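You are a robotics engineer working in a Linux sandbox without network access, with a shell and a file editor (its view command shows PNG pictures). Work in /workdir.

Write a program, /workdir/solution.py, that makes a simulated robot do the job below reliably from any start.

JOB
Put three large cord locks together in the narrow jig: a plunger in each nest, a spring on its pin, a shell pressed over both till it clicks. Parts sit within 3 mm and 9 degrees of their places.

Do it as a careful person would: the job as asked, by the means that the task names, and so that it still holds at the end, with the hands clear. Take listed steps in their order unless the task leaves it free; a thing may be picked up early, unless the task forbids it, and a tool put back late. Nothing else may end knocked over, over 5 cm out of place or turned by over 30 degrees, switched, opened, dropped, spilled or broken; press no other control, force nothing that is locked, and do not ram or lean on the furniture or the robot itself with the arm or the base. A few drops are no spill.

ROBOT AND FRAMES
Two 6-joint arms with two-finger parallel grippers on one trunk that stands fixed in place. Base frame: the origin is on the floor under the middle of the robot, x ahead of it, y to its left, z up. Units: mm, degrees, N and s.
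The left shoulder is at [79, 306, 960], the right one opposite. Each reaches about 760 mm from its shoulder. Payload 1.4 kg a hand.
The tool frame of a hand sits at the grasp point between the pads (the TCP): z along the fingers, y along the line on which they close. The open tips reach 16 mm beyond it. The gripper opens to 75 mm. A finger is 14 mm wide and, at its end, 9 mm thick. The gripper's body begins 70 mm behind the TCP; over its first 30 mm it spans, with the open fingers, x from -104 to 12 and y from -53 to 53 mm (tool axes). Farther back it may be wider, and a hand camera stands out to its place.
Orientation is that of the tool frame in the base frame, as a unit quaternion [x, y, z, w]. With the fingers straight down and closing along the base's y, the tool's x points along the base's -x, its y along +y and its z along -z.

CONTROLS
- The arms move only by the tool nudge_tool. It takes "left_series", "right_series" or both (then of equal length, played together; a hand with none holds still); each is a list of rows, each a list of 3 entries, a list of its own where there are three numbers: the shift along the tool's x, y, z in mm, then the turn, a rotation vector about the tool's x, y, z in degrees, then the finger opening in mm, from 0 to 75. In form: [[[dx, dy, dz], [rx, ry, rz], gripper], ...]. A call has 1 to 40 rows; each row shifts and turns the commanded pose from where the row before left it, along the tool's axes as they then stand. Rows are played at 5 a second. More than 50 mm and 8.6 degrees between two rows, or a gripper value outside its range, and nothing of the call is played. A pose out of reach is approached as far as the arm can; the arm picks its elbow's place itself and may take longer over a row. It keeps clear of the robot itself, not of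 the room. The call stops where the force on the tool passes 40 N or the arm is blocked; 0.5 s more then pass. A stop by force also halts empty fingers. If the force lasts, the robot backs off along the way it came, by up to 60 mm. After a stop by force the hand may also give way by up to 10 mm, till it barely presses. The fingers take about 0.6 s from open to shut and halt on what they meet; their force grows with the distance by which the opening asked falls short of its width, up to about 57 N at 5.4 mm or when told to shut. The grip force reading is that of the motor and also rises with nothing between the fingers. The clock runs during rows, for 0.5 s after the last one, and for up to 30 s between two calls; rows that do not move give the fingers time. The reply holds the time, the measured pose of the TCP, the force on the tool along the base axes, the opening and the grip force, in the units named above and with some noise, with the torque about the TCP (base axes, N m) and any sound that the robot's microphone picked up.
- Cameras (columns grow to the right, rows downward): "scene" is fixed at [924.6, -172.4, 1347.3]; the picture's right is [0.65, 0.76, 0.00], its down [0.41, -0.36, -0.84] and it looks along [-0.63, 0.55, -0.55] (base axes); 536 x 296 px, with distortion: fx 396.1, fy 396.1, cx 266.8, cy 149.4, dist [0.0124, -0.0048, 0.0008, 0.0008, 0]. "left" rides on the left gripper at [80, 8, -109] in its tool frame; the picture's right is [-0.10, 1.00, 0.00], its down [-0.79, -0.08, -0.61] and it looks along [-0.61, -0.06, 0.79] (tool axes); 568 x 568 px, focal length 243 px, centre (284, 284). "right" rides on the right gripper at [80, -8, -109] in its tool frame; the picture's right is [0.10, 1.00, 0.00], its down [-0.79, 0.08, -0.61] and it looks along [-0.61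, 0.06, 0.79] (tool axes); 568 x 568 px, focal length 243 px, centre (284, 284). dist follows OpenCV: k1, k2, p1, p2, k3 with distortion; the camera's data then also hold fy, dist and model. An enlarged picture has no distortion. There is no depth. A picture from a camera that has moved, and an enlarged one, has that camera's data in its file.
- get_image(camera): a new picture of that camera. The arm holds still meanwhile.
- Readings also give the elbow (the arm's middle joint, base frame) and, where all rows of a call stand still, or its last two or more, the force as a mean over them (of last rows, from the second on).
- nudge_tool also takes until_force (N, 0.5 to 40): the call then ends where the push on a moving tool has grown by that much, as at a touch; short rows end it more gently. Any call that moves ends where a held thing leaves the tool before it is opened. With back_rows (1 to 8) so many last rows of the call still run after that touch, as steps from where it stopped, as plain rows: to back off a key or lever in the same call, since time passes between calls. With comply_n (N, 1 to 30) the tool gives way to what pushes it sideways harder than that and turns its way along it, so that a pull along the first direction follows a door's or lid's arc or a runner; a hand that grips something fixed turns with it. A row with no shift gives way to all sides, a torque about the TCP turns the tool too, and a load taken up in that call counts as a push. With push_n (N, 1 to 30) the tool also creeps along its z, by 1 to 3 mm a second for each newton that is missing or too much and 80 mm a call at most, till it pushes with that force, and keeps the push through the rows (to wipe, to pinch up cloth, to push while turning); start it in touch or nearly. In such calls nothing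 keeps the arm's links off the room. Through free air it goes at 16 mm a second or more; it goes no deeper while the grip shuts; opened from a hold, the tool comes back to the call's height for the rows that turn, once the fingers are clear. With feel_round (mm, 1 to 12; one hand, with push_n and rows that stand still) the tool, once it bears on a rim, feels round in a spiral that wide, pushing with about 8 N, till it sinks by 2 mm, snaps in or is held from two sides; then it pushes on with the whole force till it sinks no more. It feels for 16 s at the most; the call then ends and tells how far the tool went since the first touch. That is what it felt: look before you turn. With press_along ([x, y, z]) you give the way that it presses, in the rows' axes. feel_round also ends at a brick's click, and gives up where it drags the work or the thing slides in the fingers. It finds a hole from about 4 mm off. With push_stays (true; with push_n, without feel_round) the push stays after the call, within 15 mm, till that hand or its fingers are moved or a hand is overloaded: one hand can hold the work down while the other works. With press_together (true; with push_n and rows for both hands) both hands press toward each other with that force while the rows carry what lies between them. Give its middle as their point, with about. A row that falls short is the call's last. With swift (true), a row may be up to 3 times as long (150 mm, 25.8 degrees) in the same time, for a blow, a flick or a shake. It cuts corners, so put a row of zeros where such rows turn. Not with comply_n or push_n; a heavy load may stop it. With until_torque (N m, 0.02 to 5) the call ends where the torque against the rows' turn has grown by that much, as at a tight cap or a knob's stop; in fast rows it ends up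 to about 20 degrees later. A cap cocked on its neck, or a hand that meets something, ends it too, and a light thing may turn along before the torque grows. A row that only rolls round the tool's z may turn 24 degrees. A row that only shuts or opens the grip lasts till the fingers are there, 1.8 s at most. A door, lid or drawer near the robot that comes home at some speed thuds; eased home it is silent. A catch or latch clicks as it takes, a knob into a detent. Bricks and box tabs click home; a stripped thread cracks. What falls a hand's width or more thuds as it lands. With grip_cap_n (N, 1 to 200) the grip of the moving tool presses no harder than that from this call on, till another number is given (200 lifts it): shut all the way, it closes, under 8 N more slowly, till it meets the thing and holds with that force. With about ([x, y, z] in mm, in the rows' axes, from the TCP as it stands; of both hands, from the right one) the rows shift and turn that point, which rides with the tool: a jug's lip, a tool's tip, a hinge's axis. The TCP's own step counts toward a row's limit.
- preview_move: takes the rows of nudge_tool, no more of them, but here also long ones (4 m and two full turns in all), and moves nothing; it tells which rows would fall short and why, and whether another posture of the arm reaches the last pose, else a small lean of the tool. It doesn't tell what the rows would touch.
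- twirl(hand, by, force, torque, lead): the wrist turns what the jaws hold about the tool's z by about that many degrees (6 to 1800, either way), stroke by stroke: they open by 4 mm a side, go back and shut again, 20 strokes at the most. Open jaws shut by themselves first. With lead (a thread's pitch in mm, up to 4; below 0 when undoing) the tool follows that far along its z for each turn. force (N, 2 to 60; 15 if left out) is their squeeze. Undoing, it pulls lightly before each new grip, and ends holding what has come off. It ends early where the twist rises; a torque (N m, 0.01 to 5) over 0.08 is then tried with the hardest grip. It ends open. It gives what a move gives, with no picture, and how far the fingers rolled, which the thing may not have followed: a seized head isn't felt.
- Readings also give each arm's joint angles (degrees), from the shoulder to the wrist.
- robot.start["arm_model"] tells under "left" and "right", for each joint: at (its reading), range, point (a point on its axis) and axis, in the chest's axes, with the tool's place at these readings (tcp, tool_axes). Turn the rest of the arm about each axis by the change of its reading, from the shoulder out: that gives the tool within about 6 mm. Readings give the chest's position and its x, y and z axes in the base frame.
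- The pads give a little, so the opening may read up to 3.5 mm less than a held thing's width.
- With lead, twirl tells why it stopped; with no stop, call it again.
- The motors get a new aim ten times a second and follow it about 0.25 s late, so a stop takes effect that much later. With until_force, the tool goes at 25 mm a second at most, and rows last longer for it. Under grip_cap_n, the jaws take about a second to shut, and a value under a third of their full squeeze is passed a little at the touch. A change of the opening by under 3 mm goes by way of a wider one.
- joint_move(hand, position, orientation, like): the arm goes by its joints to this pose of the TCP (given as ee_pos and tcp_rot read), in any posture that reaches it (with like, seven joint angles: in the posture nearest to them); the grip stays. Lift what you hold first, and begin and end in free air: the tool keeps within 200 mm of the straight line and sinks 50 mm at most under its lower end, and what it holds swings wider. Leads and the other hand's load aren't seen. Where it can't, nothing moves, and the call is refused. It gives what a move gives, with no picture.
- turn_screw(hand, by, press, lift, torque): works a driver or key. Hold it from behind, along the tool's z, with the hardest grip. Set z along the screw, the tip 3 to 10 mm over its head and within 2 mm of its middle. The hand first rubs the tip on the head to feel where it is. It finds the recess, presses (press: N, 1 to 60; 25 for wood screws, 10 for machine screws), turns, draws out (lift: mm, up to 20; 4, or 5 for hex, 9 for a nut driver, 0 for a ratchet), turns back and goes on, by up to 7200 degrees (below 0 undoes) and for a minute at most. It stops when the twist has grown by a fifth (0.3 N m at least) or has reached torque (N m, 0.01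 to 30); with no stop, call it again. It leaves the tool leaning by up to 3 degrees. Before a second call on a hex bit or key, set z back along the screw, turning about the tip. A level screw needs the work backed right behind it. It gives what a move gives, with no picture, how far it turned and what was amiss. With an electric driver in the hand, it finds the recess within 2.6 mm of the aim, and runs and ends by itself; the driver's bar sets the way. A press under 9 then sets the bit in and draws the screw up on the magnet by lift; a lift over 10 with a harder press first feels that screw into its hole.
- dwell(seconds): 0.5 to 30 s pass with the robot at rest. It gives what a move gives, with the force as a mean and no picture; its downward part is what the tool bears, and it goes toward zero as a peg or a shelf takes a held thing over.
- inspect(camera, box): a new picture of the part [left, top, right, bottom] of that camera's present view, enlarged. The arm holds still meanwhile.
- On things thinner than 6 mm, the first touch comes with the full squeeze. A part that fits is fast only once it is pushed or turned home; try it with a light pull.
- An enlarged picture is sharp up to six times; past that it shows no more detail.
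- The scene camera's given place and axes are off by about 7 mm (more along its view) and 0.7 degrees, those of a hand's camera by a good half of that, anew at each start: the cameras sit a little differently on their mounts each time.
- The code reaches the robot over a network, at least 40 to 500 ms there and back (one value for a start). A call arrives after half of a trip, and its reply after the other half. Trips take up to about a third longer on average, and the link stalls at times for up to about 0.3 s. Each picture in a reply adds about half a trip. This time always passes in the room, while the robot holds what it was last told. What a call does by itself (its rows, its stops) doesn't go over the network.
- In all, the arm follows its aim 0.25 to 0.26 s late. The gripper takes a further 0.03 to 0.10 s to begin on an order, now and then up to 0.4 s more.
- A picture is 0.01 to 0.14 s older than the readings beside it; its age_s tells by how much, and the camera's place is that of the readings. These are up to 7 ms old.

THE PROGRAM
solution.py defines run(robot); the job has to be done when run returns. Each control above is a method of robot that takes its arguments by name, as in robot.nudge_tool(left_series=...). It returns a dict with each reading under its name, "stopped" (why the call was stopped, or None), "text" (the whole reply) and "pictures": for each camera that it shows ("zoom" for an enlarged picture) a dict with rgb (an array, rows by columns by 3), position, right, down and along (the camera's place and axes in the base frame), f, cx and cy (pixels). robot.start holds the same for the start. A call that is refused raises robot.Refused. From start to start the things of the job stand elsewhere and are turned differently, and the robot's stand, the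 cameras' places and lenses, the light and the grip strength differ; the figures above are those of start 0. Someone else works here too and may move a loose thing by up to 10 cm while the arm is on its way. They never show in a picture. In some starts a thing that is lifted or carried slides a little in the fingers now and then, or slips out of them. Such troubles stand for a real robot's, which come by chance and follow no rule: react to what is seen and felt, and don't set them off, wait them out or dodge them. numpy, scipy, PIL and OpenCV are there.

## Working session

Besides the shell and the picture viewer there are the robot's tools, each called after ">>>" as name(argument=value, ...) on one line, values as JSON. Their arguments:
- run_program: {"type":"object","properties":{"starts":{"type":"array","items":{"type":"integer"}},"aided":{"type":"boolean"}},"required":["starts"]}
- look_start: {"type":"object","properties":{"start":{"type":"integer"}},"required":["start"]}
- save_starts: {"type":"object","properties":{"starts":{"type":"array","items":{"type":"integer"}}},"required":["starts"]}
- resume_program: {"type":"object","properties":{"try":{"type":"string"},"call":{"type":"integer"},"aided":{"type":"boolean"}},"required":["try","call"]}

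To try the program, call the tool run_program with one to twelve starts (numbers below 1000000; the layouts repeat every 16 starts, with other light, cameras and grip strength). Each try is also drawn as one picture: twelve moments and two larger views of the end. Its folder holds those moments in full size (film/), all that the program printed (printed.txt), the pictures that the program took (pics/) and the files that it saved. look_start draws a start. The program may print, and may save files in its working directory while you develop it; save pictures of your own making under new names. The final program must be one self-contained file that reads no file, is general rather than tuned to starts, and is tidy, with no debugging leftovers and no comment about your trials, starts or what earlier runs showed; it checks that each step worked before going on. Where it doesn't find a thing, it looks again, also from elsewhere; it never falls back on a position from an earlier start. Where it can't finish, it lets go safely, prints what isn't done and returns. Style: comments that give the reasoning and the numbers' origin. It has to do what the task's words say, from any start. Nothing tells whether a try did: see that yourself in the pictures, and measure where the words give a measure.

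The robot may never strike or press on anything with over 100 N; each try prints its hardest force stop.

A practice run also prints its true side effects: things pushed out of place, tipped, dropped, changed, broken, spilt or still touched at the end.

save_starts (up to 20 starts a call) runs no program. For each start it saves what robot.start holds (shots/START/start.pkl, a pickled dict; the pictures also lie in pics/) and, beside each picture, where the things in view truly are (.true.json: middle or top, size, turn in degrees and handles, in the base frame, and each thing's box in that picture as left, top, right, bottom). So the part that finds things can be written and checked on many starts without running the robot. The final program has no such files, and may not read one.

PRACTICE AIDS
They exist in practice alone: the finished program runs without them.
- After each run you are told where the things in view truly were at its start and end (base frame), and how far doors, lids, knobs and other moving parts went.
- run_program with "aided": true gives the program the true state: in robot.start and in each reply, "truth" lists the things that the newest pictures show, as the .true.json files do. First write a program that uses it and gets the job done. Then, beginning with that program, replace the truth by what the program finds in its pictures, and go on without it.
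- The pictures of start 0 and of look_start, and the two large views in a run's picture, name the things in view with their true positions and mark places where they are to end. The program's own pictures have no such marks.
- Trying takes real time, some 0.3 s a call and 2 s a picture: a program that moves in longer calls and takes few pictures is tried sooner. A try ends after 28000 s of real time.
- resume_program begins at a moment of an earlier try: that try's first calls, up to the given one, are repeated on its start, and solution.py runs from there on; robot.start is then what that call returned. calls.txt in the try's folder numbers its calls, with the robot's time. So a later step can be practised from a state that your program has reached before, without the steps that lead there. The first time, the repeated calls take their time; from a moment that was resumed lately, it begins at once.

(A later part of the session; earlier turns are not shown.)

```bash
cd /workdir/dev; ls; wc -l p*_*.py; cat mk.sh; cat ed.py; cat lg.sh
```

```text
bench.pkl
c1.pkl
c2.pkl
c4.pkl
c5.pkl
c7.pkl
cal1.py
cal2.py
cal3.py
cal4.py
cal5.py
cal6.py
cal7.py
dump.py
e1.py
e10.py
e11.py
e12.py
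e13.py
e2.py
e20.py
e21.py
e22.py
e23.py
e24.py
e25.py
e3.py
e4.py
e4b.py
e4base.py
e5.py
e6.py
e7.py
e8.py
e9.py
ed.py
env.py
gp_022_start0.pkl
gp_022_start8.pkl
jigs.pkl
lg.sh
lib0.py
mk.sh
mont.py
mv_014.pkl
mv_015_start0.pkl
mv_015_start1.pkl
o0.txt
o8.txt
old
old2
old3
old4
old5
p1_geom.py
p2_shape.py
p3_models.py
p4_fit.py
p5_kin.py
p6_arm.py
p7_space.py
p8_find.py
p90_plan.py
p91_bench.py
p92_job.py
prof
rp.py
slack.pkl
slim_022_start0.pkl
slim_022_start8.pkl
snap.py
t1.py
t10.py
t11.py
t12.py
t13.py
t14.py
t2.py
t20.py
t21.py
t22.py
t23.py
t24.py
t3.py
t30.py
t31.py
t32.py
t33.py
t34.py
t35.py
t36.py
t4.py
t40.py
t41.py
t42.py
t43.py
t44.py
t45.py
t46.py
t47.py
t48.py
t49.py
t5.py
t50.py
t51.py
t6.py
t60.py
t61.py
t62.py
t63.py
t64.py
t65.py
t66.py
t67.py
t68.py
t69.py
t69m.py
t7.py
t70.py
t71.py
t72.py
t73.py
t74.py
t75.py
t76.py
t8.py
t9.py
tools.py
truth.pkl
u1.py
u2.py
u2s.py
u3.py
u4.py
u5.py
u6.py
u7.py
u8.py
u9.py
v1.py
v2.py
vw_014.pkl
vw_015_start0.pkl
vw_015_start1.pkl
worlds.pkl
ws.py
x_bot.py
x_bot_down.py
x_exp.py
x_rec.py
    93 p1_geom.py
    91 p2_shape.py
   211 p3_models.py
   373 p4_fit.py
    96 p5_kin.py
   320 p6_arm.py
   134 p7_space.py
   232 p8_find.py
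   283 p90_plan.py
   350 p91_bench.py
   437 p92_job.py
  2620 total
#!/bin/bash
# usage: mk.sh eN.py  -> experiment build ; mk.sh -> final build
cd /workdir/dev
if [ -n "$1" ]; then cat p[0-9]*_*.py x_rec.py x_exp.py "$@" > ../solution.py; else cat p[0-9]*_*.py > ../solution.py; fi
python -m py_compile ../solution.py
import glob
def sub(tag, old, new, n=1):
    f = glob.glob(f'/workdir/dev/{tag}_*.py' if tag[0] == 'p' else f'/workdir/dev/{tag}.py')[0]; s = open(f).read()
    assert s.count(old) == n, (tag, s.count(old), old[:70])
    open(f, 'w').write(s.replace(old, new))
#!/bin/bash
# usage: lg.sh 019_start0 [width] -> compact log
cat /workdir/runs/$1*/log.txt | sed 's/np.float64//g; s/np.True_/T/g; s/np.False_/F/g; s/\[ */[/g; s/  */ /g; s/-0\. /0 /g; s/-0\.\]/0]/g; s/\([0-9]\)\. /\1 /g; s/\([0-9]\)\.\]/\1]/g; s/ \]/]/g' | cut -c1-${2:-170}
```

```bash
cd /workdir/dev; cat p1_*.py p2_*.py p3_*.py
```

```text
import collections
import copy
import functools

import cv2
import numpy as np
from scipy.linalg import block_diag
from scipy.spatial import ConvexHull
from scipy.spatial.transform import Rotation

# ----------------------------------------------------------------------------
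# Geometry. Poses are 4 x 4 matrices, lengths mm, angles radians unless named deg.
# ----------------------------------------------------------------------------
X, Y, Z = np.eye(3)
DEG = np.pi / 180


def norm(v):
    return float(np.linalg.norm(v))


def unit(v):
    v = np.asarray(v, float)
    return v / np.maximum(np.linalg.norm(v, axis=-1, keepdims=True), 1e-12)


def rot(v):
    """Rotation matrix of a rotation vector."""
    return cv2.Rodrigues(np.array(v, float))[0]


def rotvec(R):
    return Rotation.from_matrix(R).as_rotvec()


def pose(R=None, p=(0, 0, 0)):
    T = np.eye(4)
    if R is not None:
        T[:3, :3] = R
    T[:3, 3] = p
    return T


def shift(*p):
    return pose(None, p[0] if len(p) == 1 else p)


def inv(T):
    return pose(T[:3, :3].T, -T[:3, :3].T @ T[:3, 3])


def apply(T, points):
    return np.asarray(points, float) @ T[:3, :3].T + T[:3, 3]


def nudged(T, d):
    """T shifted by d[:3] and turned about its own origin by d[3:], in the outer axes."""
    return pose(rot(d[3:]) @ T[:3, :3], T[:3, 3] + d[:3])


def gap(A, B):
    """The d for which nudged(B, d) is A."""
    return np.r_[A[:3, 3] - B[:3, 3], rotvec(A[:3, :3] @ B[:3, :3].T)]


def screw(axis, point, by):
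    R = rot(axis * by)
    return pose(R, point - R @ point)


def skew(v):
    return np.array([[0, -v[2], v[1]], [v[2], 0, -v[0]], [-v[1], v[0], 0.0]])


def angle(a, b):
    return float(np.arccos(np.clip(unit(a) @ unit(b), -1, 1)))


def swing(a, b):
    """The least rotation that takes direction a to direction b."""
    return rot(unit(np.cross(a, b)) * angle(a, b))


def heading(v):
    return float(np.arctan2(v[1], v[0]))


def box(x, y, z):
    """Corners of a box; each side is a (low, high) pair or a half width."""
    sides = [s if np.ndim(s) else (-s, s) for s in (x, y, z)]
    return np.array([[a, b, c] for a in sides[0] for b in sides[1] for c in sides[2]], float)


class Shape:
    """What a thing looks like: its edges, and the convex solids that can hide edges."""

    # Right fits have 0.7 or more of their points on edges of the picture, wrong ones 0.5 or less.
    least = 0.55

    def __init__(self):
        self.edges = np.zeros((0, 4, 3))      # two ends and the normals of the two faces
        self.sharp = np.zeros(0, bool)        # seen also where both faces look at the camera
        self.bright = np.zeros(0, bool)       # as an outline, brighter than what is behind it
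        self.owner = np.zeros(0, int)         # the solid that cannot hide this edge
        self.solids, self.balls = [], []      # each solid's planes, and a ball that holds it
        self.cuts = []                        # boxes cut out of the first solid's edges
        self.corners = np.zeros((0, 3))

    def _add(self, edges, sharp, bright, owner):
        n = len(edges)
        self.edges = np.concatenate([self.edges, edges])
        self.sharp = np.r_[self.sharp, np.broadcast_to(sharp, n)]
        self.bright = np.r_[self.bright, np.full(n, bright)]
        self.owner = np.r_[self.owner, np.full(n, owner)]

    def solid(self, points, edges=True, hides=True, crease=50, bright=False):
        points = np.asarray(points, float)
        hull = ConvexHull(points)
        self.corners = np.r_[self.corners, points[hull.vertices]]
        if hides:
            self.solids.append(np.unique(hull.equations.round(5), axis=0))
            middle = (points.min(0) + points.max(0)) / 2
            self.balls.append((middle, np.linalg.norm(points - middle, axis=1).max()))
        if edges:
            face, side = np.nonzero(hull.neighbors > np.arange(len(hull.neighbors))[:, None])
            n0, n1 = hull.equations[face, :3], hull.equations[hull.neighbors[face, side], :3]
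            ends = [points[hull.simplices[face, (side + k) % 3]] for k in (1, 2)]
            cos = (n0 * n1).sum(1)
            real = cos < 0.99999
            self._add(np.stack([*ends, n0, n1], 1)[real], cos[real] < np.cos(crease * DEG),
                      bright, len(self.solids) - 1 if hides else -1)
        return self

    def line(self, points, facing, owner=-1):
        """A sharp edge along a polyline, seen from the side that `facing` points to."""
        p = np.asarray(points, float)
        n = np.broadcast_to(unit(facing), p[1:].shape)
        self._add(np.stack([p[:-1], p[1:], n, n], 1), True, False, owner)
        return self

    def probe(self, *args):
        return Probe(*args)

    def hides(self, points, eye, margin=-0.15, owner=None):
        """Which points lie behind or inside a solid (grown by margin), seen from eye."""
        hidden = np.zeros(len(points), bool)
        rays = unit(points - eye)
        for k, (planes, (middle, radius)) in enumerate(zip(self.solids, self.balls)):
            near = (middle - eye) @ (middle - eye) - (rays @ (middle - eye)) ** 2 < (radius + 1) ** 2
            if owner is not None:
                near &= owner != k
            if not near.any():
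                continue
            at_point = points[near] @ planes[:, :3].T + planes[:, 3] - margin
            at_eye = planes[:, :3] @ eye + planes[:, 3] - margin
            with np.errstate(divide='ignore', invalid='ignore'):
                t = at_point / (at_point - at_eye)
            enter = np.where(at_point > 0, np.where(at_eye > 0, 2, t), 0).max(1)
            leave = np.where((at_point <= 0) & (at_eye > 0), t, 1).min(1)
            hidden[near] |= enter < leave
        return hidden

    def samples(self, eye, step):
        """Points on the edges seen from eye, with directions and outward normals (or zeros)."""
        a, b, n0, n1 = self.edges.transpose(1, 0, 2)
        sight = unit(eye - (a + b) / 2)
        f0, f1 = (n0 * sight).sum(1), (n1 * sight).sum(1)
        outline = f0 * f1 < 0
        # A crease next to a face that is seen nearly edge-on cannot be told from the outline.
        seen = outline | (self.sharp & (np.minimum(f0, f1) > 0.12))
        a, d = a[seen], (b - a)[seen]
        ends = np.cumsum(np.linalg.norm(np.cross(d, sight[seen]), axis=1))
        at = np.arange(step / 2, ends[-1] if len(ends) else 0, step)
        i = np.searchsorted(ends, at)
        starts = np.r_[0, ends][i]
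        points = a[i] + d[i] * ((at - starts) / (ends[i] - starts))[:, None]
        out = ((n0 + n1) * (outline & self.bright)[:, None])[seen][i]
        owner = self.owner[seen][i]
        keep = ~self.hides(points, eye, owner=owner)
        for low, high in self.cuts:
            keep &= ~((points > low) & (points < high)).all(1)
        return points[keep], unit(d[i])[keep], out[keep]


# ----------------------------------------------------------------------------
# The things. All sizes were measured from enlarged pictures.
# A part's frame: origin in its middle, x along its length, z up as it sits in the jig.
# The jig's and the board's: origin on the table, x along the length.
# ----------------------------------------------------------------------------
TABLE = 740.0
NEST_PITCH, NEST_FLOOR, NEST_RIM, NEST_HALF = 68.5, 16.8, 23.65, (19.7, 7.4)
BOARD_TOP = 9.0
PLUNGER_HALF = np.array([15.33, 3.12, 11.4])
SHELL_HALF = np.array([20.83, 6.48, 14.04])
SPRING_HALF = np.array([2.6, 2.6, 8.4])
NOTCH_FLOOR, PIN_TIP = 3.34, 12.95
MOUTH = 15.8, 3.5
FINGER_TIP = 16.0


def rectangle(a, b, z, x=0.0):
    return [[x - a, -b, z], [x + a, -b, z], [x + a, b, z], [x - a, b, z], [x - a, -b, z]]


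def oval(a, b, power, y, count=40):
    t = (np.arange(count) + 0.5) * 2 * np.pi / count
    r = (np.abs(np.cos(t)) ** power + np.abs(np.sin(t)) ** power) ** (-1 / power)
    return np.c_[a * r * np.cos(t), np.full(count, y), b * r * np.sin(t)]


def hole(x, y, z, radius):
    t = np.linspace(0, 2 * np.pi, 17)
    return np.c_[x + radius * np.cos(t), np.full(17, y), z + radius * np.sin(t)]


def disc(radius, z, count=12, x=0.0, y=0.0):
    t = np.arange(count) * 2 * np.pi / count
    return np.c_[x + radius * np.cos(t), y + radius * np.sin(t), np.full(count, z)]


def slab(a, b, z, bevel):
    """A box whose upper and upright edges are bevelled."""
    return np.r_[box(a - bevel, b, (z[0], z[1] - bevel)), box(a, b - bevel, (z[0], z[1] - bevel)),
                 box(a - bevel, b - bevel, z)]


def jig_shape(detail=True):
    """Without detail it serves for pictures that are too coarse to show the bevels."""
    shape = Shape().solid(slab(105.7, 26.17, (0, NEST_FLOOR), 1.1), crease=30) if detail else Shape().solid(
        box(105.3, 26.0, (0, NEST_FLOOR)))
    # The foot of the bar lies in its own soft shadow, which would pull the fit outward.
    shape.cuts = [([-106, -27, -1], [106, 27, 0.5])]
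    for side in (-1, 1):
        shape.solid(box((side * 105.3, side * 127.9), 12.05, (0, 3.0)))
    (a, b), (a1, b1), (a2, b2), throat = NEST_HALF, (17.0, 4.63), (15.8, 3.41), 22.1
    for x in NEST_PITCH * np.arange(-1, 2):
        shape.solid(box((x - a, x + a), b, (NEST_FLOOR, NEST_RIM)), hides=not detail)
        if detail:
            shape.line(rectangle(a1, b1, NEST_RIM, x), Z).line(rectangle(a2, b2, throat, x), Z)
            for low, high in (((a, (b2, b)), (a, (b1, b))), (((a2, a), b), ((a1, a), b))):
                wall = np.r_[box(*low, (NEST_FLOOR, throat)), box(*high, (NEST_FLOOR, NEST_RIM))]
                for side in (-1, 1):
                    shape.solid(wall * [side, side, 1] + x * X, edges=False)
    return shape


# The board's holders as boxes: for shells, springs and plungers.
BOARD_HOLDERS = [((x - a, x + a), (y - b, y + b), (BOARD_TOP, top)) for x in (-75.4, 0, 75.4)
                 for a, y, b, top in ((14.45, 46.45, 2.9, 31.4), (1.2, 2.0, 1.2, 16.5), (18.8, -43.7, 5.8, 15.0))]


def board_shape():
    shape = Shape().solid(box(110, 64, (1.0, BOARD_TOP)))
    for (x, y, (low, top)), pocket in zip(BOARD_HOLDERS[::3], BOARD_HOLDERS[2::3]):
        inset = np.array([1.5, -1.5])
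        shape.solid(np.r_[box(x, y, (low, top - 1.5)), box(x + inset, y + inset, (low, top))], crease=25)
        shape.solid(box(*pocket))
    return shape


def plunger_shape():
    a, h, b = PLUNGER_HALF
    notch = 3.36
    shape = Shape().solid(np.concatenate([oval(a - inset, b - inset, 5.2, side * y, 48) for side in (-1, 1)
                                          for y, inset in ((h, 0.58), (h - 0.58, 0))]),
                          crease=180, bright=True, hides=False)
    shape.cuts = [([-notch + 0.1, -5, 10], [notch - 0.1, -1.6, 12]), ([-notch + 0.1, 1.6, 10], [notch - 0.1, 5, 12])]
    shape.solid(box(a - 2, h - 0.1, (2 - b, NOTCH_FLOOR)), edges=False)
    for side in (-1, 1):
        shape.solid(np.r_[box((side * notch, side * 10), h - 0.1, (2 - b, b - 0.4)),
                          box((side * notch, side * (a - 1)), h - 0.1, (4 - b, b - 4))], edges=False)
        y = side * h
        shape.line(hole(-8.71, y, 4.24, 3.83), side * Y).line(hole(8.71, y, 4.24, 3.83), side * Y)
        shape.line([[-notch, y, b - 0.5], [-notch, y, NOTCH_FLOOR], [notch, y, NOTCH_FLOOR],
                    [notch, y, b - 0.5]], side * Y)
        shape.line([[side * notch, 0.5 - h, b], [side * notch, h - 0.5, b]], Z)
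    return shape.solid(np.r_[disc(1.37, NOTCH_FLOOR), disc(1.37, 10.9), disc(0.58, PIN_TIP)], crease=180)


def shell_shape():
    a, h, b = SHELL_HALF
    rings = ((h, 2.94), (5.44, 0.94), (3.48, 0))
    shape = Shape().solid(np.concatenate([oval(a - inset, b - inset, 2.63, side * y)
                                          for side in (-1, 1) for y, inset in rings]), crease=180, bright=True)
    for side in (-1, 1):
        y = side * h
        shape.line(hole(-8.73, y, 0, 3.68), side * Y, 0).line(hole(8.73, y, 0, 3.68), side * Y, 0)
        shape.line([[-0.9, y, -3.55], [0.9, y, -3.55], [0.9, y, 2.6], [-0.9, y, 2.6], [-0.9, y, -3.55]],
                   side * Y, 0)
    # The mouth follows the rounded underside.
    x = np.linspace(-MOUTH[0], MOUTH[0], 9)
    lip = np.c_[x, np.full(9, MOUTH[1]), -b * (1 - np.abs(x / a) ** 2.63) ** (1 / 2.63)]
    rim = np.r_[lip, lip[::-1] * [1, -1, 1], lip[:1]]
    for ends in zip(rim, rim[1:]):
        shape.line(ends, np.mean(ends, 0) * [0.035, 0.04, 0] - Z, 0)
    return shape


# A finger's cross-sections in the tool frame, y counted from the pad's face.
FINGER = np.array([[(5.4, 3.7, -50), (7.2, 22.9, -50), (-63.1, 23.2, -50), (-63.8, 4.7, -50)],
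                   [(4.0, 0.5, -12.8), (6.8, 7.65, -12.8), (-30.1, 7.8, -12.8), (-29.8, 0.67, -12.8)],
                   [(5.2, 0, 16), (5.95, 2.76, 16), (-5.0, 2.3, 16), (-5.2, -0.13, 16)]])


def finger_shape(width):
    shape = Shape()
    for side in (-1, 1):
        root, knee, tip = (FINGER + Y * width / 2) * [1, side, 1]
        shape.solid(np.r_[root, knee], crease=180).solid(np.r_[knee, tip], crease=180)
    shape.cuts = [([-200, -200, -200], [200, 200, -25]), ([-200, -200, -13.2], [200, 200, -12.4])]
    return shape


def hand_shape(width):
    """The fingers with the gripper's body behind them, for what they hide."""
    shape = finger_shape(width)
    # Grey on the grey jig, a fit that is one edge off still has two thirds of its points on edges.
    shape.least = 0.75
    for side in (-1, 1):
        # The pad is black, so its borders show well.
        for corner, facing in ((0, X), (3, -X)):
            shape.line((FINGER[:, corner] + Y * width / 2) * [1, side, 1], facing - side * Y)
        shape.solid(box((-70, 8), side * (width / 2 + np.array([0, 27])), (-75, -49)), edges=False)
    return shape.solid(box((-104, 12), 56, (-110, -62)), edges=False).solid(
        box((-80, -8), 36, (-260, -100)), edges=False)


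class Coil(Shape):
    """A spring has no outline of its own: it is fitted as a cylinder to the patch of its wires."""

    def probe(self, view, body, *rest):
        # The patch's border is only good to 0.6 mm: both sides must keep pulling.
        return Probe(view.wires(body.T), body, *rest, soft=0.6)


def leaflet_shape():
    """An A3 sheet that leans back by 30 degrees on a stand."""
    sheet = [[-210, -96.5, 0], [-210, 55, 264], [210, 55, 264], [210, -96.5, 0], [-210, -96.5, 0]]
    return Shape().solid(np.r_[sheet, box(210, 96.5, (0, 0))], edges=False).line(sheet, [0, -0.87, 0.5], 0)


def block(x, y, z):
    return Shape().solid(box(x, y, z), edges=False)


JIG, JIG_PLAIN, BOARD, LEAFLET = jig_shape(), jig_shape(False), board_shape(), leaflet_shape()
# The jig is screwed to the bench, so the bench's own things are given in the jig's frame:
# the mat, the part of it that belongs to this job, the sideboard and the next work place.
MAT = (-700, 280), (-320, 400)
WORK = (-310, 280), (-309, 200)
SIDEBOARD = (290, 800), (-97, 900), (0, 306)
NEXT_PLACE = (-700, -315), (-320, 100), (0, 45)
NEXT_LEAFLET = shift(-487, 192, 0)
# The robot's cross bar and mast, in the base frame.
CROSS_BAR = (-165, 165), (-430, 430), (785, 850)
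MAST = (-35, 35), (-35, 35), (850, 1600)


class Kind:
    """A kind of part.

    rests: how it can lie on a level surface: the turn from upright, and the yaws that differ.
    twins: the turns that leave it looking the same.
    grips: the axis that the fingers close along, the point that they aim at, and a cost.
    bite: how far the fingertips reach beyond that point.
    seat: the height of its middle over the table when it is in its place.
    drop: how far above that place it is let go.
    """

    def __init__(self, name, shape, half, rests, twins, grips, bite, seat, drop=0.0):
        self.name, self.shape, self.half, self.grips = name, shape, half, grips
        self.rests = [(rot(turn * DEG), span * DEG) for turn, span in rests]
        self.twins = np.array([pose(R) for R in twins])
        self.bite, self.seat, self.drop = bite, seat, drop

    def height(self, R):
        """Of its middle over the surface that it rests on."""
        return float(-(self.shape.corners @ R[2]).min())


HALF_TURN = [np.eye(3), rot(Z * np.pi)]
PLUNGER = Kind('plunger', plunger_shape(), PLUNGER_HALF, [(0 * X, 180), (90 * X, 360), (90 * Y, 360)], HALF_TURN,
               [(Y, 5.5 * Z, 0.0), (X, 3 * Z, 1.5)] + [(Y, 7.5 * Z + a * 8 * X, 1.5) for a in (-1, 1)]
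               + [(a * Z, b * 8.5 * X, 4.0) for a in (-1, 1) for b in (-1, 1)],
               bite=4.0, seat=NEST_FLOOR + PLUNGER_HALF[2] + 0.6)
SPRING = Kind('spring', Coil().solid(np.r_[disc(2.6, -8.4, 24), disc(2.6, 8.4, 24)], hides=False, crease=180,
                                     bright=True), SPRING_HALF, [(0 * X, 1), (90 * X, 180)],
              [rot(X * end) @ rot(Z * yaw) for end in (0, np.pi) for yaw in np.arange(0, 360, 10) * DEG],
              [(Y, 4 * Z, 0.0)], bite=3.5, seat=PLUNGER.seat + NOTCH_FLOOR + SPRING_HALF[2], drop=5.0)
SHELL = Kind('shell', shell_shape(), SHELL_HALF, [(0 * X, 180), (90 * X, 360), (180 * X, 180)], HALF_TURN,
             [(Y, 3 * Z, 0.0), (X, 0 * Z, 1.5), (Z, 0 * Z, 2.0), (-Z, 0 * Z, 2.0)],
             bite=6.0, seat=PLUNGER.seat + 9.6)
KINDS = PLUNGER, SPRING, SHELL
```

```bash
cd /workdir/dev; cat p4_*.py p5_*.py
```

```text
# ----------------------------------------------------------------------------
# Pictures, and the fit of shapes to the edges in them.
# ----------------------------------------------------------------------------
def spread(mm, deg):
    """Covariance of a pose from its standard deviations."""
    return np.diag(np.r_[np.broadcast_to(mm, 3), np.broadcast_to(deg, 3) * DEG] ** 2)


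def round_kernel(radius):
    return cv2.getStructuringElement(cv2.MORPH_ELLIPSE, (2 * max(round(radius), 1) + 1,) * 2)


def colours(rgb):
    """Soft masks: the green mat, the brown board and the dark grey of the jig."""
    r, g, b = (cv2.GaussianBlur(rgb.astype(np.float32), (0, 0), 0.7) + 5).transpose(2, 0, 1)
    light = (r + g + b) / 3
    green = np.clip(((g - r) / light - 0.10) / 0.12, 0, 1)
    brown = np.clip(((r - g) / light - 0.08) / 0.10, 0, 1) * np.clip(((g - b) / light + 0.02) / 0.08, 0, 1)
    grey = (np.clip((0.30 - (np.abs(g - r) + np.abs(g - b)) / light) / 0.12, 0, 1)
            * np.clip((170 - light) / 40, 0, 1))
    return green, brown, grey


class Node:
    """A pose, in its parent's frame if it has one, and its covariance (None: it is given)."""

    def __init__(self, T, shape=None, cov=None, parent=None):
        self.shape, self.parent = shape, parent
        self.reset(T, cov)

    def reset(self, T, cov):
        self.local, self.prior, self.cov, self.prior_cov = T, T, cov, cov

    def loosen(self, mm, deg):
        """Take the last fit as the prior of the next, allowing for so much change."""
        self.reset(self.local, self.cov + spread(mm, deg))

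    @property
    def T(self):
        return self.local if self.parent is None else self.parent.T @ self.local

    def lineage(self):
        return [self] + ([] if self.parent is None else self.parent.lineage())

    def levers(self, points, pull):
        """For each free node that carries this one: how its six freedoms act on `pull` at the points."""
        for n in self.lineage():
            if n.cov is not None:
                R = np.eye(3) if n.parent is None else n.parent.T[:3, :3]
                yield n, np.c_[pull @ R, np.cross(points - n.T[:3, 3], pull) @ R]


def hidden(points, eye, things, margin=-0.15):
    result = np.zeros(len(points), bool)
    for thing in things:
        back = inv(thing.T)
        result |= thing.shape.hides(apply(back, points), apply(back, eye), margin)
    return result


class View:
    """One picture. `cam` is the Node of the camera's pose (x right, y down, z along)."""

    def __init__(self, picture, cam=None, blockers=()):
        self.rgb = picture['rgb']
        self.f, self.c = picture['f'], np.array([picture['cx'], picture['cy']]) - 0.5
        self.k1 = picture['dist'][0] if 'dist' in picture else 0.0
        self.size = np.array(self.rgb.shape[1::-1])
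        axes = np.c_[picture['right'], picture['down'], picture['along']]
        self.read = pose(Rotation.from_matrix(axes).as_matrix(), picture['position'])
        self.cam = cam or Node(self.read)
        self.blockers = list(blockers)        # nodes that may stand in the way, as the hands do
        self.fields, self.redrawn = {}, {}

    def tone(self):
        # The square root evens out the grain and brings up the edges of the dark jig.
        return cv2.GaussianBlur(np.sqrt(self.rgb.astype(np.float32) * 255 + 800), (0, 0), 0.7)

    def grey(self):
        return cv2.GaussianBlur(np.sqrt(self.rgb.astype(np.float32) * 255 + 800).mean(2), (0, 0), 0.45)

    def frozen(self):
        """This view with the camera taken as given, where it is now."""
        view = copy.copy(self)
        view.cam, view.redrawn = Node(self.cam.T), {}
        return view

    def crop(self, point, radius):
        """Only so much of this view as shows a box round a point: that is quicker to work on."""
        uv = self.project(point + box(radius, radius, radius))
        low = np.clip(uv.min(0), 0, self.size - 8).astype(int)
        high = np.clip(uv.max(0), low + 8, self.size).astype(int)
        window = np.s_[low[1]:high[1], low[0]:high[0]]
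        view = copy.copy(self)
        view.rgb, view.c, view.size = self.rgb[window], self.c - low, high - low
        view.fields, view.redrawn = {}, {}
        for name in {'tone', 'grey', 'white'} & set(vars(self)):
            setattr(view, name, getattr(self, name)[window])
        return view

    def white(self):
        """Soft mask of white plastic. The mat is low in red and the board in blue."""
        level = cv2.GaussianBlur(self.rgb[..., ::2].min(2).astype(np.float32), (0, 0), 1)
        mat = colours(self.rgb[::3, ::3])[0] > 0.5
        usual = np.median(level[::3, ::3][mat]) if mat.mean() > 0.03 else 70
        return np.clip((level - 1.15 * usual - 15) / 30, 0, 1)

    def project(self, points):
        p = apply(inv(self.cam.T), points)
        xy = p[..., :2] / np.maximum(p[..., 2:], 1.0)
        return xy * (1 + self.k1 * (xy ** 2).sum(-1, keepdims=True)) * self.f + self.c

    def rays(self, pixels):
        xy = (np.asarray(pixels, float) - self.c) / self.f
        xy = xy / (1 + self.k1 * (xy ** 2).sum(-1, keepdims=True))
        return unit(np.concatenate([xy, np.ones_like(xy[..., :1])], -1)) @ self.cam.T[:3, :3].T

    def on_level(self, pixels, z):
        eye, d = self.cam.T[:3, 3], self.rays(pixels)
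        return eye + d * ((z - eye[2]) / np.minimum(d[..., 2:], -0.02))

    def scale(self, point):
        """Pixels per mm at a point."""
        return self.f / max(apply(inv(self.cam.T), point)[2], 30.0)

    def inside(self, pixels, border=2):
        return ((pixels > border) & (pixels < self.size - 1 - border)).all(-1)

    def sample(self, image, pixels):
        p = pixels.astype(np.float32)
        return cv2.remap(image, p[..., 0], p[..., 1], cv2.INTER_LINEAR, borderMode=cv2.BORDER_REPLICATE)

    def ripple(self, kernel):
        """Near 1 where light and dark alternate within the kernel, but 0 at a plain edge."""
        depth = (cv2.morphologyEx(self.grey, cv2.MORPH_CLOSE, kernel)
                 - cv2.morphologyEx(self.grey, cv2.MORPH_OPEN, kernel))
        return depth ** 3 / (depth ** 3 + 11.0 ** 3)

    def wires(self, T):
        """This view, redrawn to be bright where wires cross the axis of a spring at T."""
        a, b = self.project(apply(T, [-Z, Z]))
        way, size = round(heading(b - a) / (10 * DEG)) % 18, max(round(self.scale(T[:3, 3])), 2)
        if (way, size) not in self.redrawn:
            # The kernel is 2 mm long, a little more than the pitch.
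            end = np.round(size * np.array([np.cos(way * 10 * DEG), np.sin(way * 10 * DEG)])).astype(int)
            kernel = cv2.line(np.zeros((2 * size + 1,) * 2, np.uint8), (size - end).tolist(),
                              (size + end).tolist(), 1)
            patch = cv2.morphologyEx(self.ripple(kernel), cv2.MORPH_CLOSE, round_kernel(0.7 * size))
            view = self.redrawn[way, size] = copy.copy(self)
            view.tone = np.dstack([cv2.GaussianBlur(patch * 100, (0, 0), 0.5 + 0.12 * size)] * 3)
            view.fields, view.redrawn = {}, {}
        return self.redrawn[way, size]

    def edge_field(self, blur):
        """Edge direction (angle doubled, so that both senses agree) times a levelled strength."""
        if blur not in self.fields:
            gx, gy = (cv2.Sobel(self.tone, cv2.CV_32F, *k) / 5.3 for k in ((1, 0), (0, 1)))
            power = (gx * gx + gy * gy).mean(2)
            field = np.dstack([(gx * gx - gy * gy).mean(2), 2 * (gx * gy).mean(2)])
            self.fields[blur] = cv2.GaussianBlur(field / (power + 7.0 ** 2)[..., None], (0, 0), blur)
        return self.fields[blur]

    def agreement(self, pixels, across, blur):
        """How well rows of pixels lie on edges of the picture that have the normals `across`."""
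        field = self.sample(self.edge_field(blur), pixels)
        score = (field[..., 0] * (across[..., 0] ** 2 - across[..., 1] ** 2)
                 + field[..., 1] * 2 * across[..., 0] * across[..., 1])
        return (score * self.inside(pixels)).mean(-1)

    def match(self, points, directions, blur):
        """The same for edge points in space (guess, point, 3) with their directions."""
        uv = self.project(points)
        return self.agreement(uv, unit(self.project(points + directions) - uv)[..., ::-1] * [1, -1], blur)

    def blocked(self, points, others=(), own=None):
        return hidden(points, self.cam.T[:3, 3], [o for o in others if o is not own and o not in self.blockers]) | \
            hidden(points, self.cam.T[:3, 3], [b for b in self.blockers if b is not own], 0.4)

    def lever(self, points, across):
        """How far points move along `across` in the picture, per mm that they move in space."""
        uv = self.project(points)
        return np.stack([((self.project(points + 0.01 * e) - uv) * across).sum(1) * 100 for e in (X, Y, Z)], 1)


class Probe:
    """The picture's edge strength across each visible edge point of a body in a view."""

    def __init__(self, view, body, others, reach, step=5.0, soft=0.0):
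        self.view, self.body, self.soft = view, body, soft * view.scale(body.T[:3, 3])
        reach = max(reach, 2.5 * self.soft + 2)
        eye = view.cam.T[:3, 3]
        step = max(step / view.scale(body.T[:3, 3]), 0.25)
        p, d, out = body.shape.samples(apply(inv(body.T), eye), step)
        p, d, out = apply(body.T, p), d @ body.T[:3, :3].T, out @ body.T[:3, :3].T
        keep = view.inside(view.project(p)) & ((p - eye) @ view.cam.T[:3, 2] > 20)
        self.whole = int(keep.sum())
        keep[keep] = ~view.blocked(p[keep], others, body)
        p, d, out = p[keep], d[keep], out[keep]
        self.n, self.points, self.directions = len(p), p, d
        if self.n < 3:
            self.n = 0
            return
        self.uv = view.project(p)
        along = unit(view.project(p + 0.1 * d) - self.uv)
        self.across = along[:, ::-1] * [1, -1]
        self.lever = pull = view.lever(p, self.across)
        self.offsets = np.arange(-reach, reach + 0.1, 0.5 if reach < 8 else 1.0)
        grid = self.uv[:, None] + self.across[:, None] * self.offsets[None, :, None]
        slope = sum(view.sample(view.tone, grid + s * 0.75 * self.across[:, None] + t * along[:, None]) * s
                    for s in (-1, 1) for t in (-1.5, 0, 1.5)) / 3
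        strength = np.linalg.norm(slope, axis=2) / np.sqrt(3)
        side = np.sign(((np.cross(d, unit(p - eye)) * out).sum(1))
                       * (np.cross(d, unit(p - eye)) * pull).sum(1))
        strength[slope.sum(2) * side[:, None] > 0] *= 0.35
        # Only ridges count, each at its own sub-pixel place.
        left, mid, right = strength[:, :-2], strength[:, 1:-1], strength[:, 2:]
        ridge = (mid >= left) & (mid > right)
        fine = 0.5 * (left - right) / np.minimum(left - 2 * mid + right, -1e-6)
        self.places = self.offsets[1:-1] + np.clip(fine, -0.5, 0.5) * (self.offsets[1] - self.offsets[0])
        # Grain gives slopes of 1 to 2 levels; from about 8 on an edge is certain.
        self.weights = np.where(ridge, mid ** 3 / (mid ** 3 + 6.0 ** 3) * (1 + mid / 60), 0.0)

    def seek(self, span):
        """Pull toward the shift of the whole outline, up to span mm, that suits the picture best."""
        reach = min(span * self.view.scale(self.body.T[:3, 3]), 90)
        step = max(1.5, reach / 22)
        shifts = grid(*[np.arange(-reach, reach + 0.1, step)] * 2)
        pick = np.linspace(0, self.n - 1, min(self.n, 160)).astype(int)
        scores = self.view.agreement(self.uv[pick] + shifts[:, None], self.across[pick], round(step * 0.8))
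        # Along a straight edge all shifts score alike: a slight bias keeps the least of them.
        best = shifts[(scores - 0.04 * (shifts ** 2).sum(1) / reach ** 2).argmax()]
        self.places, self.weights = (self.across @ best)[:, None], None

    def pull(self, moved, blur):
        """Per point: where the edge is expected, given the points have moved so, and how surely."""
        if self.weights is None:
            return self.places[:, 0], np.ones(self.n)
        w = self.weights * np.exp(-0.5 * ((self.places - moved[:, None]) / max(blur, self.soft)) ** 2)
        total = w.sum(1)
        return (w * self.places).sum(1) / (total + 1e-9), total / (total + 0.25)

    def support(self, blur=1.0):
        """The share of the points that lie on an edge of the picture."""
        return float(np.minimum(self.pull(np.zeros(self.n), blur)[1] * 1.25, 1).mean()) if self.n else 0.0


def free_nodes(pairs):
    return list(dict.fromkeys(n for view, body in pairs for n in view.cam.lineage() + body.lineage()
                              if n.cov is not None))


def remember(nodes):
    """A function that puts these nodes back as they are now."""
    saved = [(n, n.local, n.cov) for n in nodes]

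    def restore():
        for n, local, cov in saved:
            n.local, n.cov = local, cov
    return restore


def fit(pairs, others=(), blurs=(4, 2, 1), step=5.0, seek=0.0):
    """Move the free nodes till the shapes lie on the pictures' edges. pairs: (view, body).

    Each round probes the pictures anew and pulls every edge point toward the ridges within
    about `blur` pixels. With `seek`, a first round looks for the last outline up to so many mm off.
    Returns the last probes, taken at the result.
    """
    bodies = list(dict.fromkeys([b for _, b in pairs] + list(others)))
    nodes = free_nodes(pairs)
    slot = {n: slice(6 * k, 6 * k + 6) for k, n in enumerate(nodes)}
    size = 6 * len(nodes)
    for turn, blur in enumerate(([2] if seek else []) + list(blurs) if nodes else ()):
        probes = [b.shape.probe(v, b, bodies, 2.5 * blur + 2, step) for v, b in pairs]
        if seek and not turn and probes[-1].n:
            probes[-1].seek(seek)
        probes = [p for p in probes if p.n]
        H0, g0, rows = np.zeros((size, size)), np.zeros(size), []
        for n in nodes:
            H0[slot[n], slot[n]] = np.linalg.inv(n.prior_cov)
            g0[slot[n]] = H0[slot[n], slot[n]] @ gap(n.prior, n.local)
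        for p in probes:
            rows.append(np.zeros((p.n, size)))
            for n, part in (*p.body.levers(p.points, p.lever), *p.view.cam.levers(p.points, -p.lever)):
                rows[-1][:, slot[n]] += part
        d, H = np.zeros(size), H0
        for _ in range(8):
            H, g = H0.copy(), g0.copy()
            for p, J in zip(probes, rows):
                target, sure = p.pull(J @ d, blur)
                # Neighbouring points share their errors: each counts as good to 2 pixels only.
                JW = J.T * (sure / max(2.0, blur, p.soft) ** 2)
                H += JW @ J
                g += JW @ target
            d = np.linalg.solve(H, g)
        cov = np.linalg.inv(H)
        for n in nodes:
            n.local, n.cov = nudged(n.local, d[slot[n]]), cov[slot[n], slot[n]]
    return [b.shape.probe(v, b, bodies, 4, step) for v, b in pairs]


def observe(sights, others=()):
    """Fit one (view, body, seek) after the other, keeping only those that the pictures bear out.

    Returns each one's support, 0 if it was not kept, or None if too little of it is in sight.
    """
    others = [*others, *(body for _, body, _ in sights)]
    kept, before, most, result = [], [], 0.0, []
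    for view, body, seek in sights:
        if Probe(view, body, others, 2, 3.0).n < 10:
            result.append(None)
            continue
        pairs = kept + [(view, body)]
        restore = remember(free_nodes(pairs))
        probes = fit(pairs, others, step=4.0, seek=seek)
        after, proof = [p.support() for p in probes], sum(p.n * (p.support() - Shape.least) for p in probes)
        # It must not spoil the earlier fits, unless it outweighs them.
        harmless = all(new > old - 0.12 for new, old in zip(after, before))
        if after[-1] >= body.shape.least and (harmless or proof > most):
            kept, before, most = pairs, after, proof
            result.append(after[-1])
        else:
            restore()
            result.append(0.0)
    return result


def peaks(guesses, scores, apart, count):
    """Indices of the best guesses that differ from each other by more than `apart`."""
    chosen, open_ = [], np.ones(len(scores), bool)
    while len(chosen) < count and open_.any():
        k = int(np.where(open_, scores, -np.inf).argmax())
        chosen.append(k)
        open_ &= (np.abs(guesses - guesses[k]) > apart).any(1)
    return chosen


def grid(*axes):
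    return np.stack(np.meshgrid(*axes, indexing='ij'), -1).reshape(-1, len(axes))


def mean_support(probes):
    return sum(p.support() * p.n for p in probes) / max(sum(p.n for p in probes), 1)


def register(view, mover, bodies, wide_deg, others=(), tries=3, least=0.72):
    """Fit `mover`, which carries the camera, to bodies of known pose if it may be off by so many degrees."""
    start, eye, nodes = mover.local, view.cam.T[:3, 3], free_nodes([(view, b) for b in bodies])
    probes = [Probe(view, b, [*bodies, *others], 2, 8.0) for b in bodies]
    if sum(p.n for p in probes) < 20:
        return 0.0
    points, directions = (np.concatenate([getattr(p, k) for p in probes]) for k in ('points', 'directions'))
    pick = np.linspace(0, len(points) - 1, 200).astype(int)
    step = max(3.0 / view.f, wide_deg * DEG / 14)
    pans = np.arange(-wide_deg * DEG, wide_deg * DEG + step / 2, step)
    sight = unit(points.mean(0) - eye)
    side = unit(np.cross(sight, view.cam.T[:3, 0]))
    turns = grid(pans, pans, np.linspace(-1, 1, 7) * wide_deg * DEG) @ [side, np.cross(sight, side), sight]
    R = Rotation.from_rotvec(turns).as_matrix()
    scores = view.match((points[pick] - eye) @ R + eye, directions[pick] @ R, round(step * view.f * 0.8))
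    results = [(least, remember(nodes))]
    for k in peaks(turns, scores, 2.5 * step, tries):
        results[0][1]()
        mover.local = screw(turns[k], eye, 1.0) @ start
        results.append((mean_support(fit([(view, b) for b in bodies], others, (6, 4, 2, 1), 7.0)), remember(nodes)))
    support, restore = max(results, key=lambda r: r[0])
    restore()
    return support


# ----------------------------------------------------------------------------
# Arm kinematics.
# ----------------------------------------------------------------------------
JOINTS = [0, 1, 3, 4, 5, 6]                   # the third of the seven readings is no joint


def read_pose(reply, hand):
    return pose(Rotation.from_quat(reply[hand + '_tcp_rot']).as_matrix(), reply[hand + '_ee_pos'])


class Chain:
    """An arm: base turn, three parallel pitch joints, then two wrist joints whose axes meet."""

    def __init__(self, start, hand):
        model = start['arm_model'][hand]
        chest = pose(Rotation.from_matrix(np.array(start['chest axes']).T).as_matrix(),
                     start['chest position'])
        at = np.array(model['at'])[JOINTS] * DEG
        axes = unit(np.array(model['axis'])[JOINTS]) @ chest[:3, :3].T
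        points = apply(chest, np.array(model['point'])[JOINTS])
        self.limits = np.array(model['range'])[JOINTS] * DEG
        # Undo the readings to get the axes at zero.
        undo = np.eye(4)
        self.axes, self.points = np.zeros((6, 3)), np.zeros((6, 3))
        for k in range(6):
            self.axes[k], self.points[k] = undo[:3, :3] @ axes[k], apply(undo, points[k])
            undo = screw(self.axes[k], self.points[k], -at[k]) @ undo
        tool = pose(Rotation.from_matrix(np.array(model['tool_axes']).T).as_matrix(), model['tcp'])
        self.tool = undo @ chest @ tool
        # The wrist's centre, and the arm's plane at zero with (out, up) as its coordinates.
        self.wrist = self.points[4] + self.axes[4] * ((self.points[5] - self.points[4]) @ self.axes[4])
        self.out = unit(np.cross(self.axes[1], Z))
        self.flat = [complex((p - self.points[0]) @ self.out, p[2])
                     for p in (*self.points[1:4], self.wrist)]

    def links(self, q):
        frames = [np.eye(4)]
        for k in range(6):
            frames.append(frames[-1] @ screw(self.axes[k], self.points[k], q[k]))
        return frames

    def forward(self, q):
        return self.links(q)[6] @ self.tool

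    def jacobian(self, q):
        """The tool's shift and turn (base axes) per radian of each joint."""
        frames = self.links(q)
        tcp = (frames[6] @ self.tool)[:3, 3]
        axes = np.array([F[:3, :3] @ a for F, a in zip(frames, self.axes)])
        points = np.array([apply(F, p) for F, p in zip(frames, self.points)])
        return np.c_[np.cross(axes, tcp - points), axes].T

    def skeleton(self, q):
        """Shoulder, elbow, forearm's end and wrist centre for joint angles (..., 6)."""
        pitch = np.cumsum(q[..., 1:4], -1)
        flat = self.flat[0] + np.cumsum(np.diff(self.flat) * np.exp(-1j * pitch), -1)
        flat = np.concatenate([np.full_like(flat[..., :1], self.flat[0]), flat], -1)
        way = heading(self.out) + q[..., :1] * np.sign(self.axes[0, 2])
        return np.stack([self.points[0, 0] + flat.real * np.cos(way),
                         self.points[0, 1] + flat.real * np.sin(way), flat.imag], -1)

    def inverse(self, T):
        """Joint angles (elbow up) for tool poses (..., 4, 4), and their least distance from a limit.

        That distance is negative out of reach.
        """
        D = np.asarray(T) @ inv(self.tool)
        wrist = D[..., :3, :3] @ self.wrist + D[..., :3, 3]
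        dx, dy = wrist[..., 0] - self.points[0, 0], wrist[..., 1] - self.points[0, 1]
        turn = np.angle((dx + 1j * dy) * np.exp(-1j * heading(self.out)))
        c, s = np.cos(turn)[..., None], np.sin(turn)[..., None]
        out = c * self.out + s * np.cross(Z, self.out)
        side = np.cross(Z, out)
        roll_axis = D[..., :3, :3] @ self.axes[5]
        # At zero the roll axis lies along the pitch axis: the fifth angle is the one between them.
        start = self.axes[5] @ self.axes[1]
        q5 = np.arccos(np.clip((roll_axis * side).sum(-1) * np.sign(start), -1, 1))
        bend_axis = unit(np.cross(side * np.sign(start), roll_axis))
        bend0 = complex(self.axes[4] @ self.out, self.axes[4, 2])
        pitch = -np.angle(((bend_axis * out).sum(-1) + 1j * bend_axis[..., 2]) / bend0)
        turned = D[..., :3, :3] @ self.axes[4]
        q6 = np.arctan2((np.cross(bend_axis, turned) * roll_axis).sum(-1), (bend_axis * turned).sum(-1))
        shoulder, elbow, fore, centre = self.flat
        span = np.hypot(dx, dy) + 1j * wrist[..., 2] - (centre - fore) * np.exp(-1j * pitch) - shoulder
        a, b, d = abs(elbow - shoulder), abs(fore - elbow), np.abs(span)
        cos_bend = (d * d - a * a - b * b) / (2 * a * b)
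        bend = np.arccos(np.clip(cos_bend, -1, 1))
        upper = np.angle(span) + np.arctan2(b * np.sin(bend), a + b * np.cos(bend))
        q2 = np.angle(elbow - shoulder) - upper
        q3 = np.angle(fore - elbow) - (upper - bend) - q2
        q = np.stack([turn * np.sign(self.axes[0, 2]), q2, q3, pitch - q2 - q3, q5, q6], -1)
        q = (q + np.pi) % (2 * np.pi) - np.pi
        room = np.minimum(q - self.limits[:, 0], self.limits[:, 1] - q).min(-1)
        return q, np.where(cos_bend > 1, (a + b - d) / a - 0.04, room)
```

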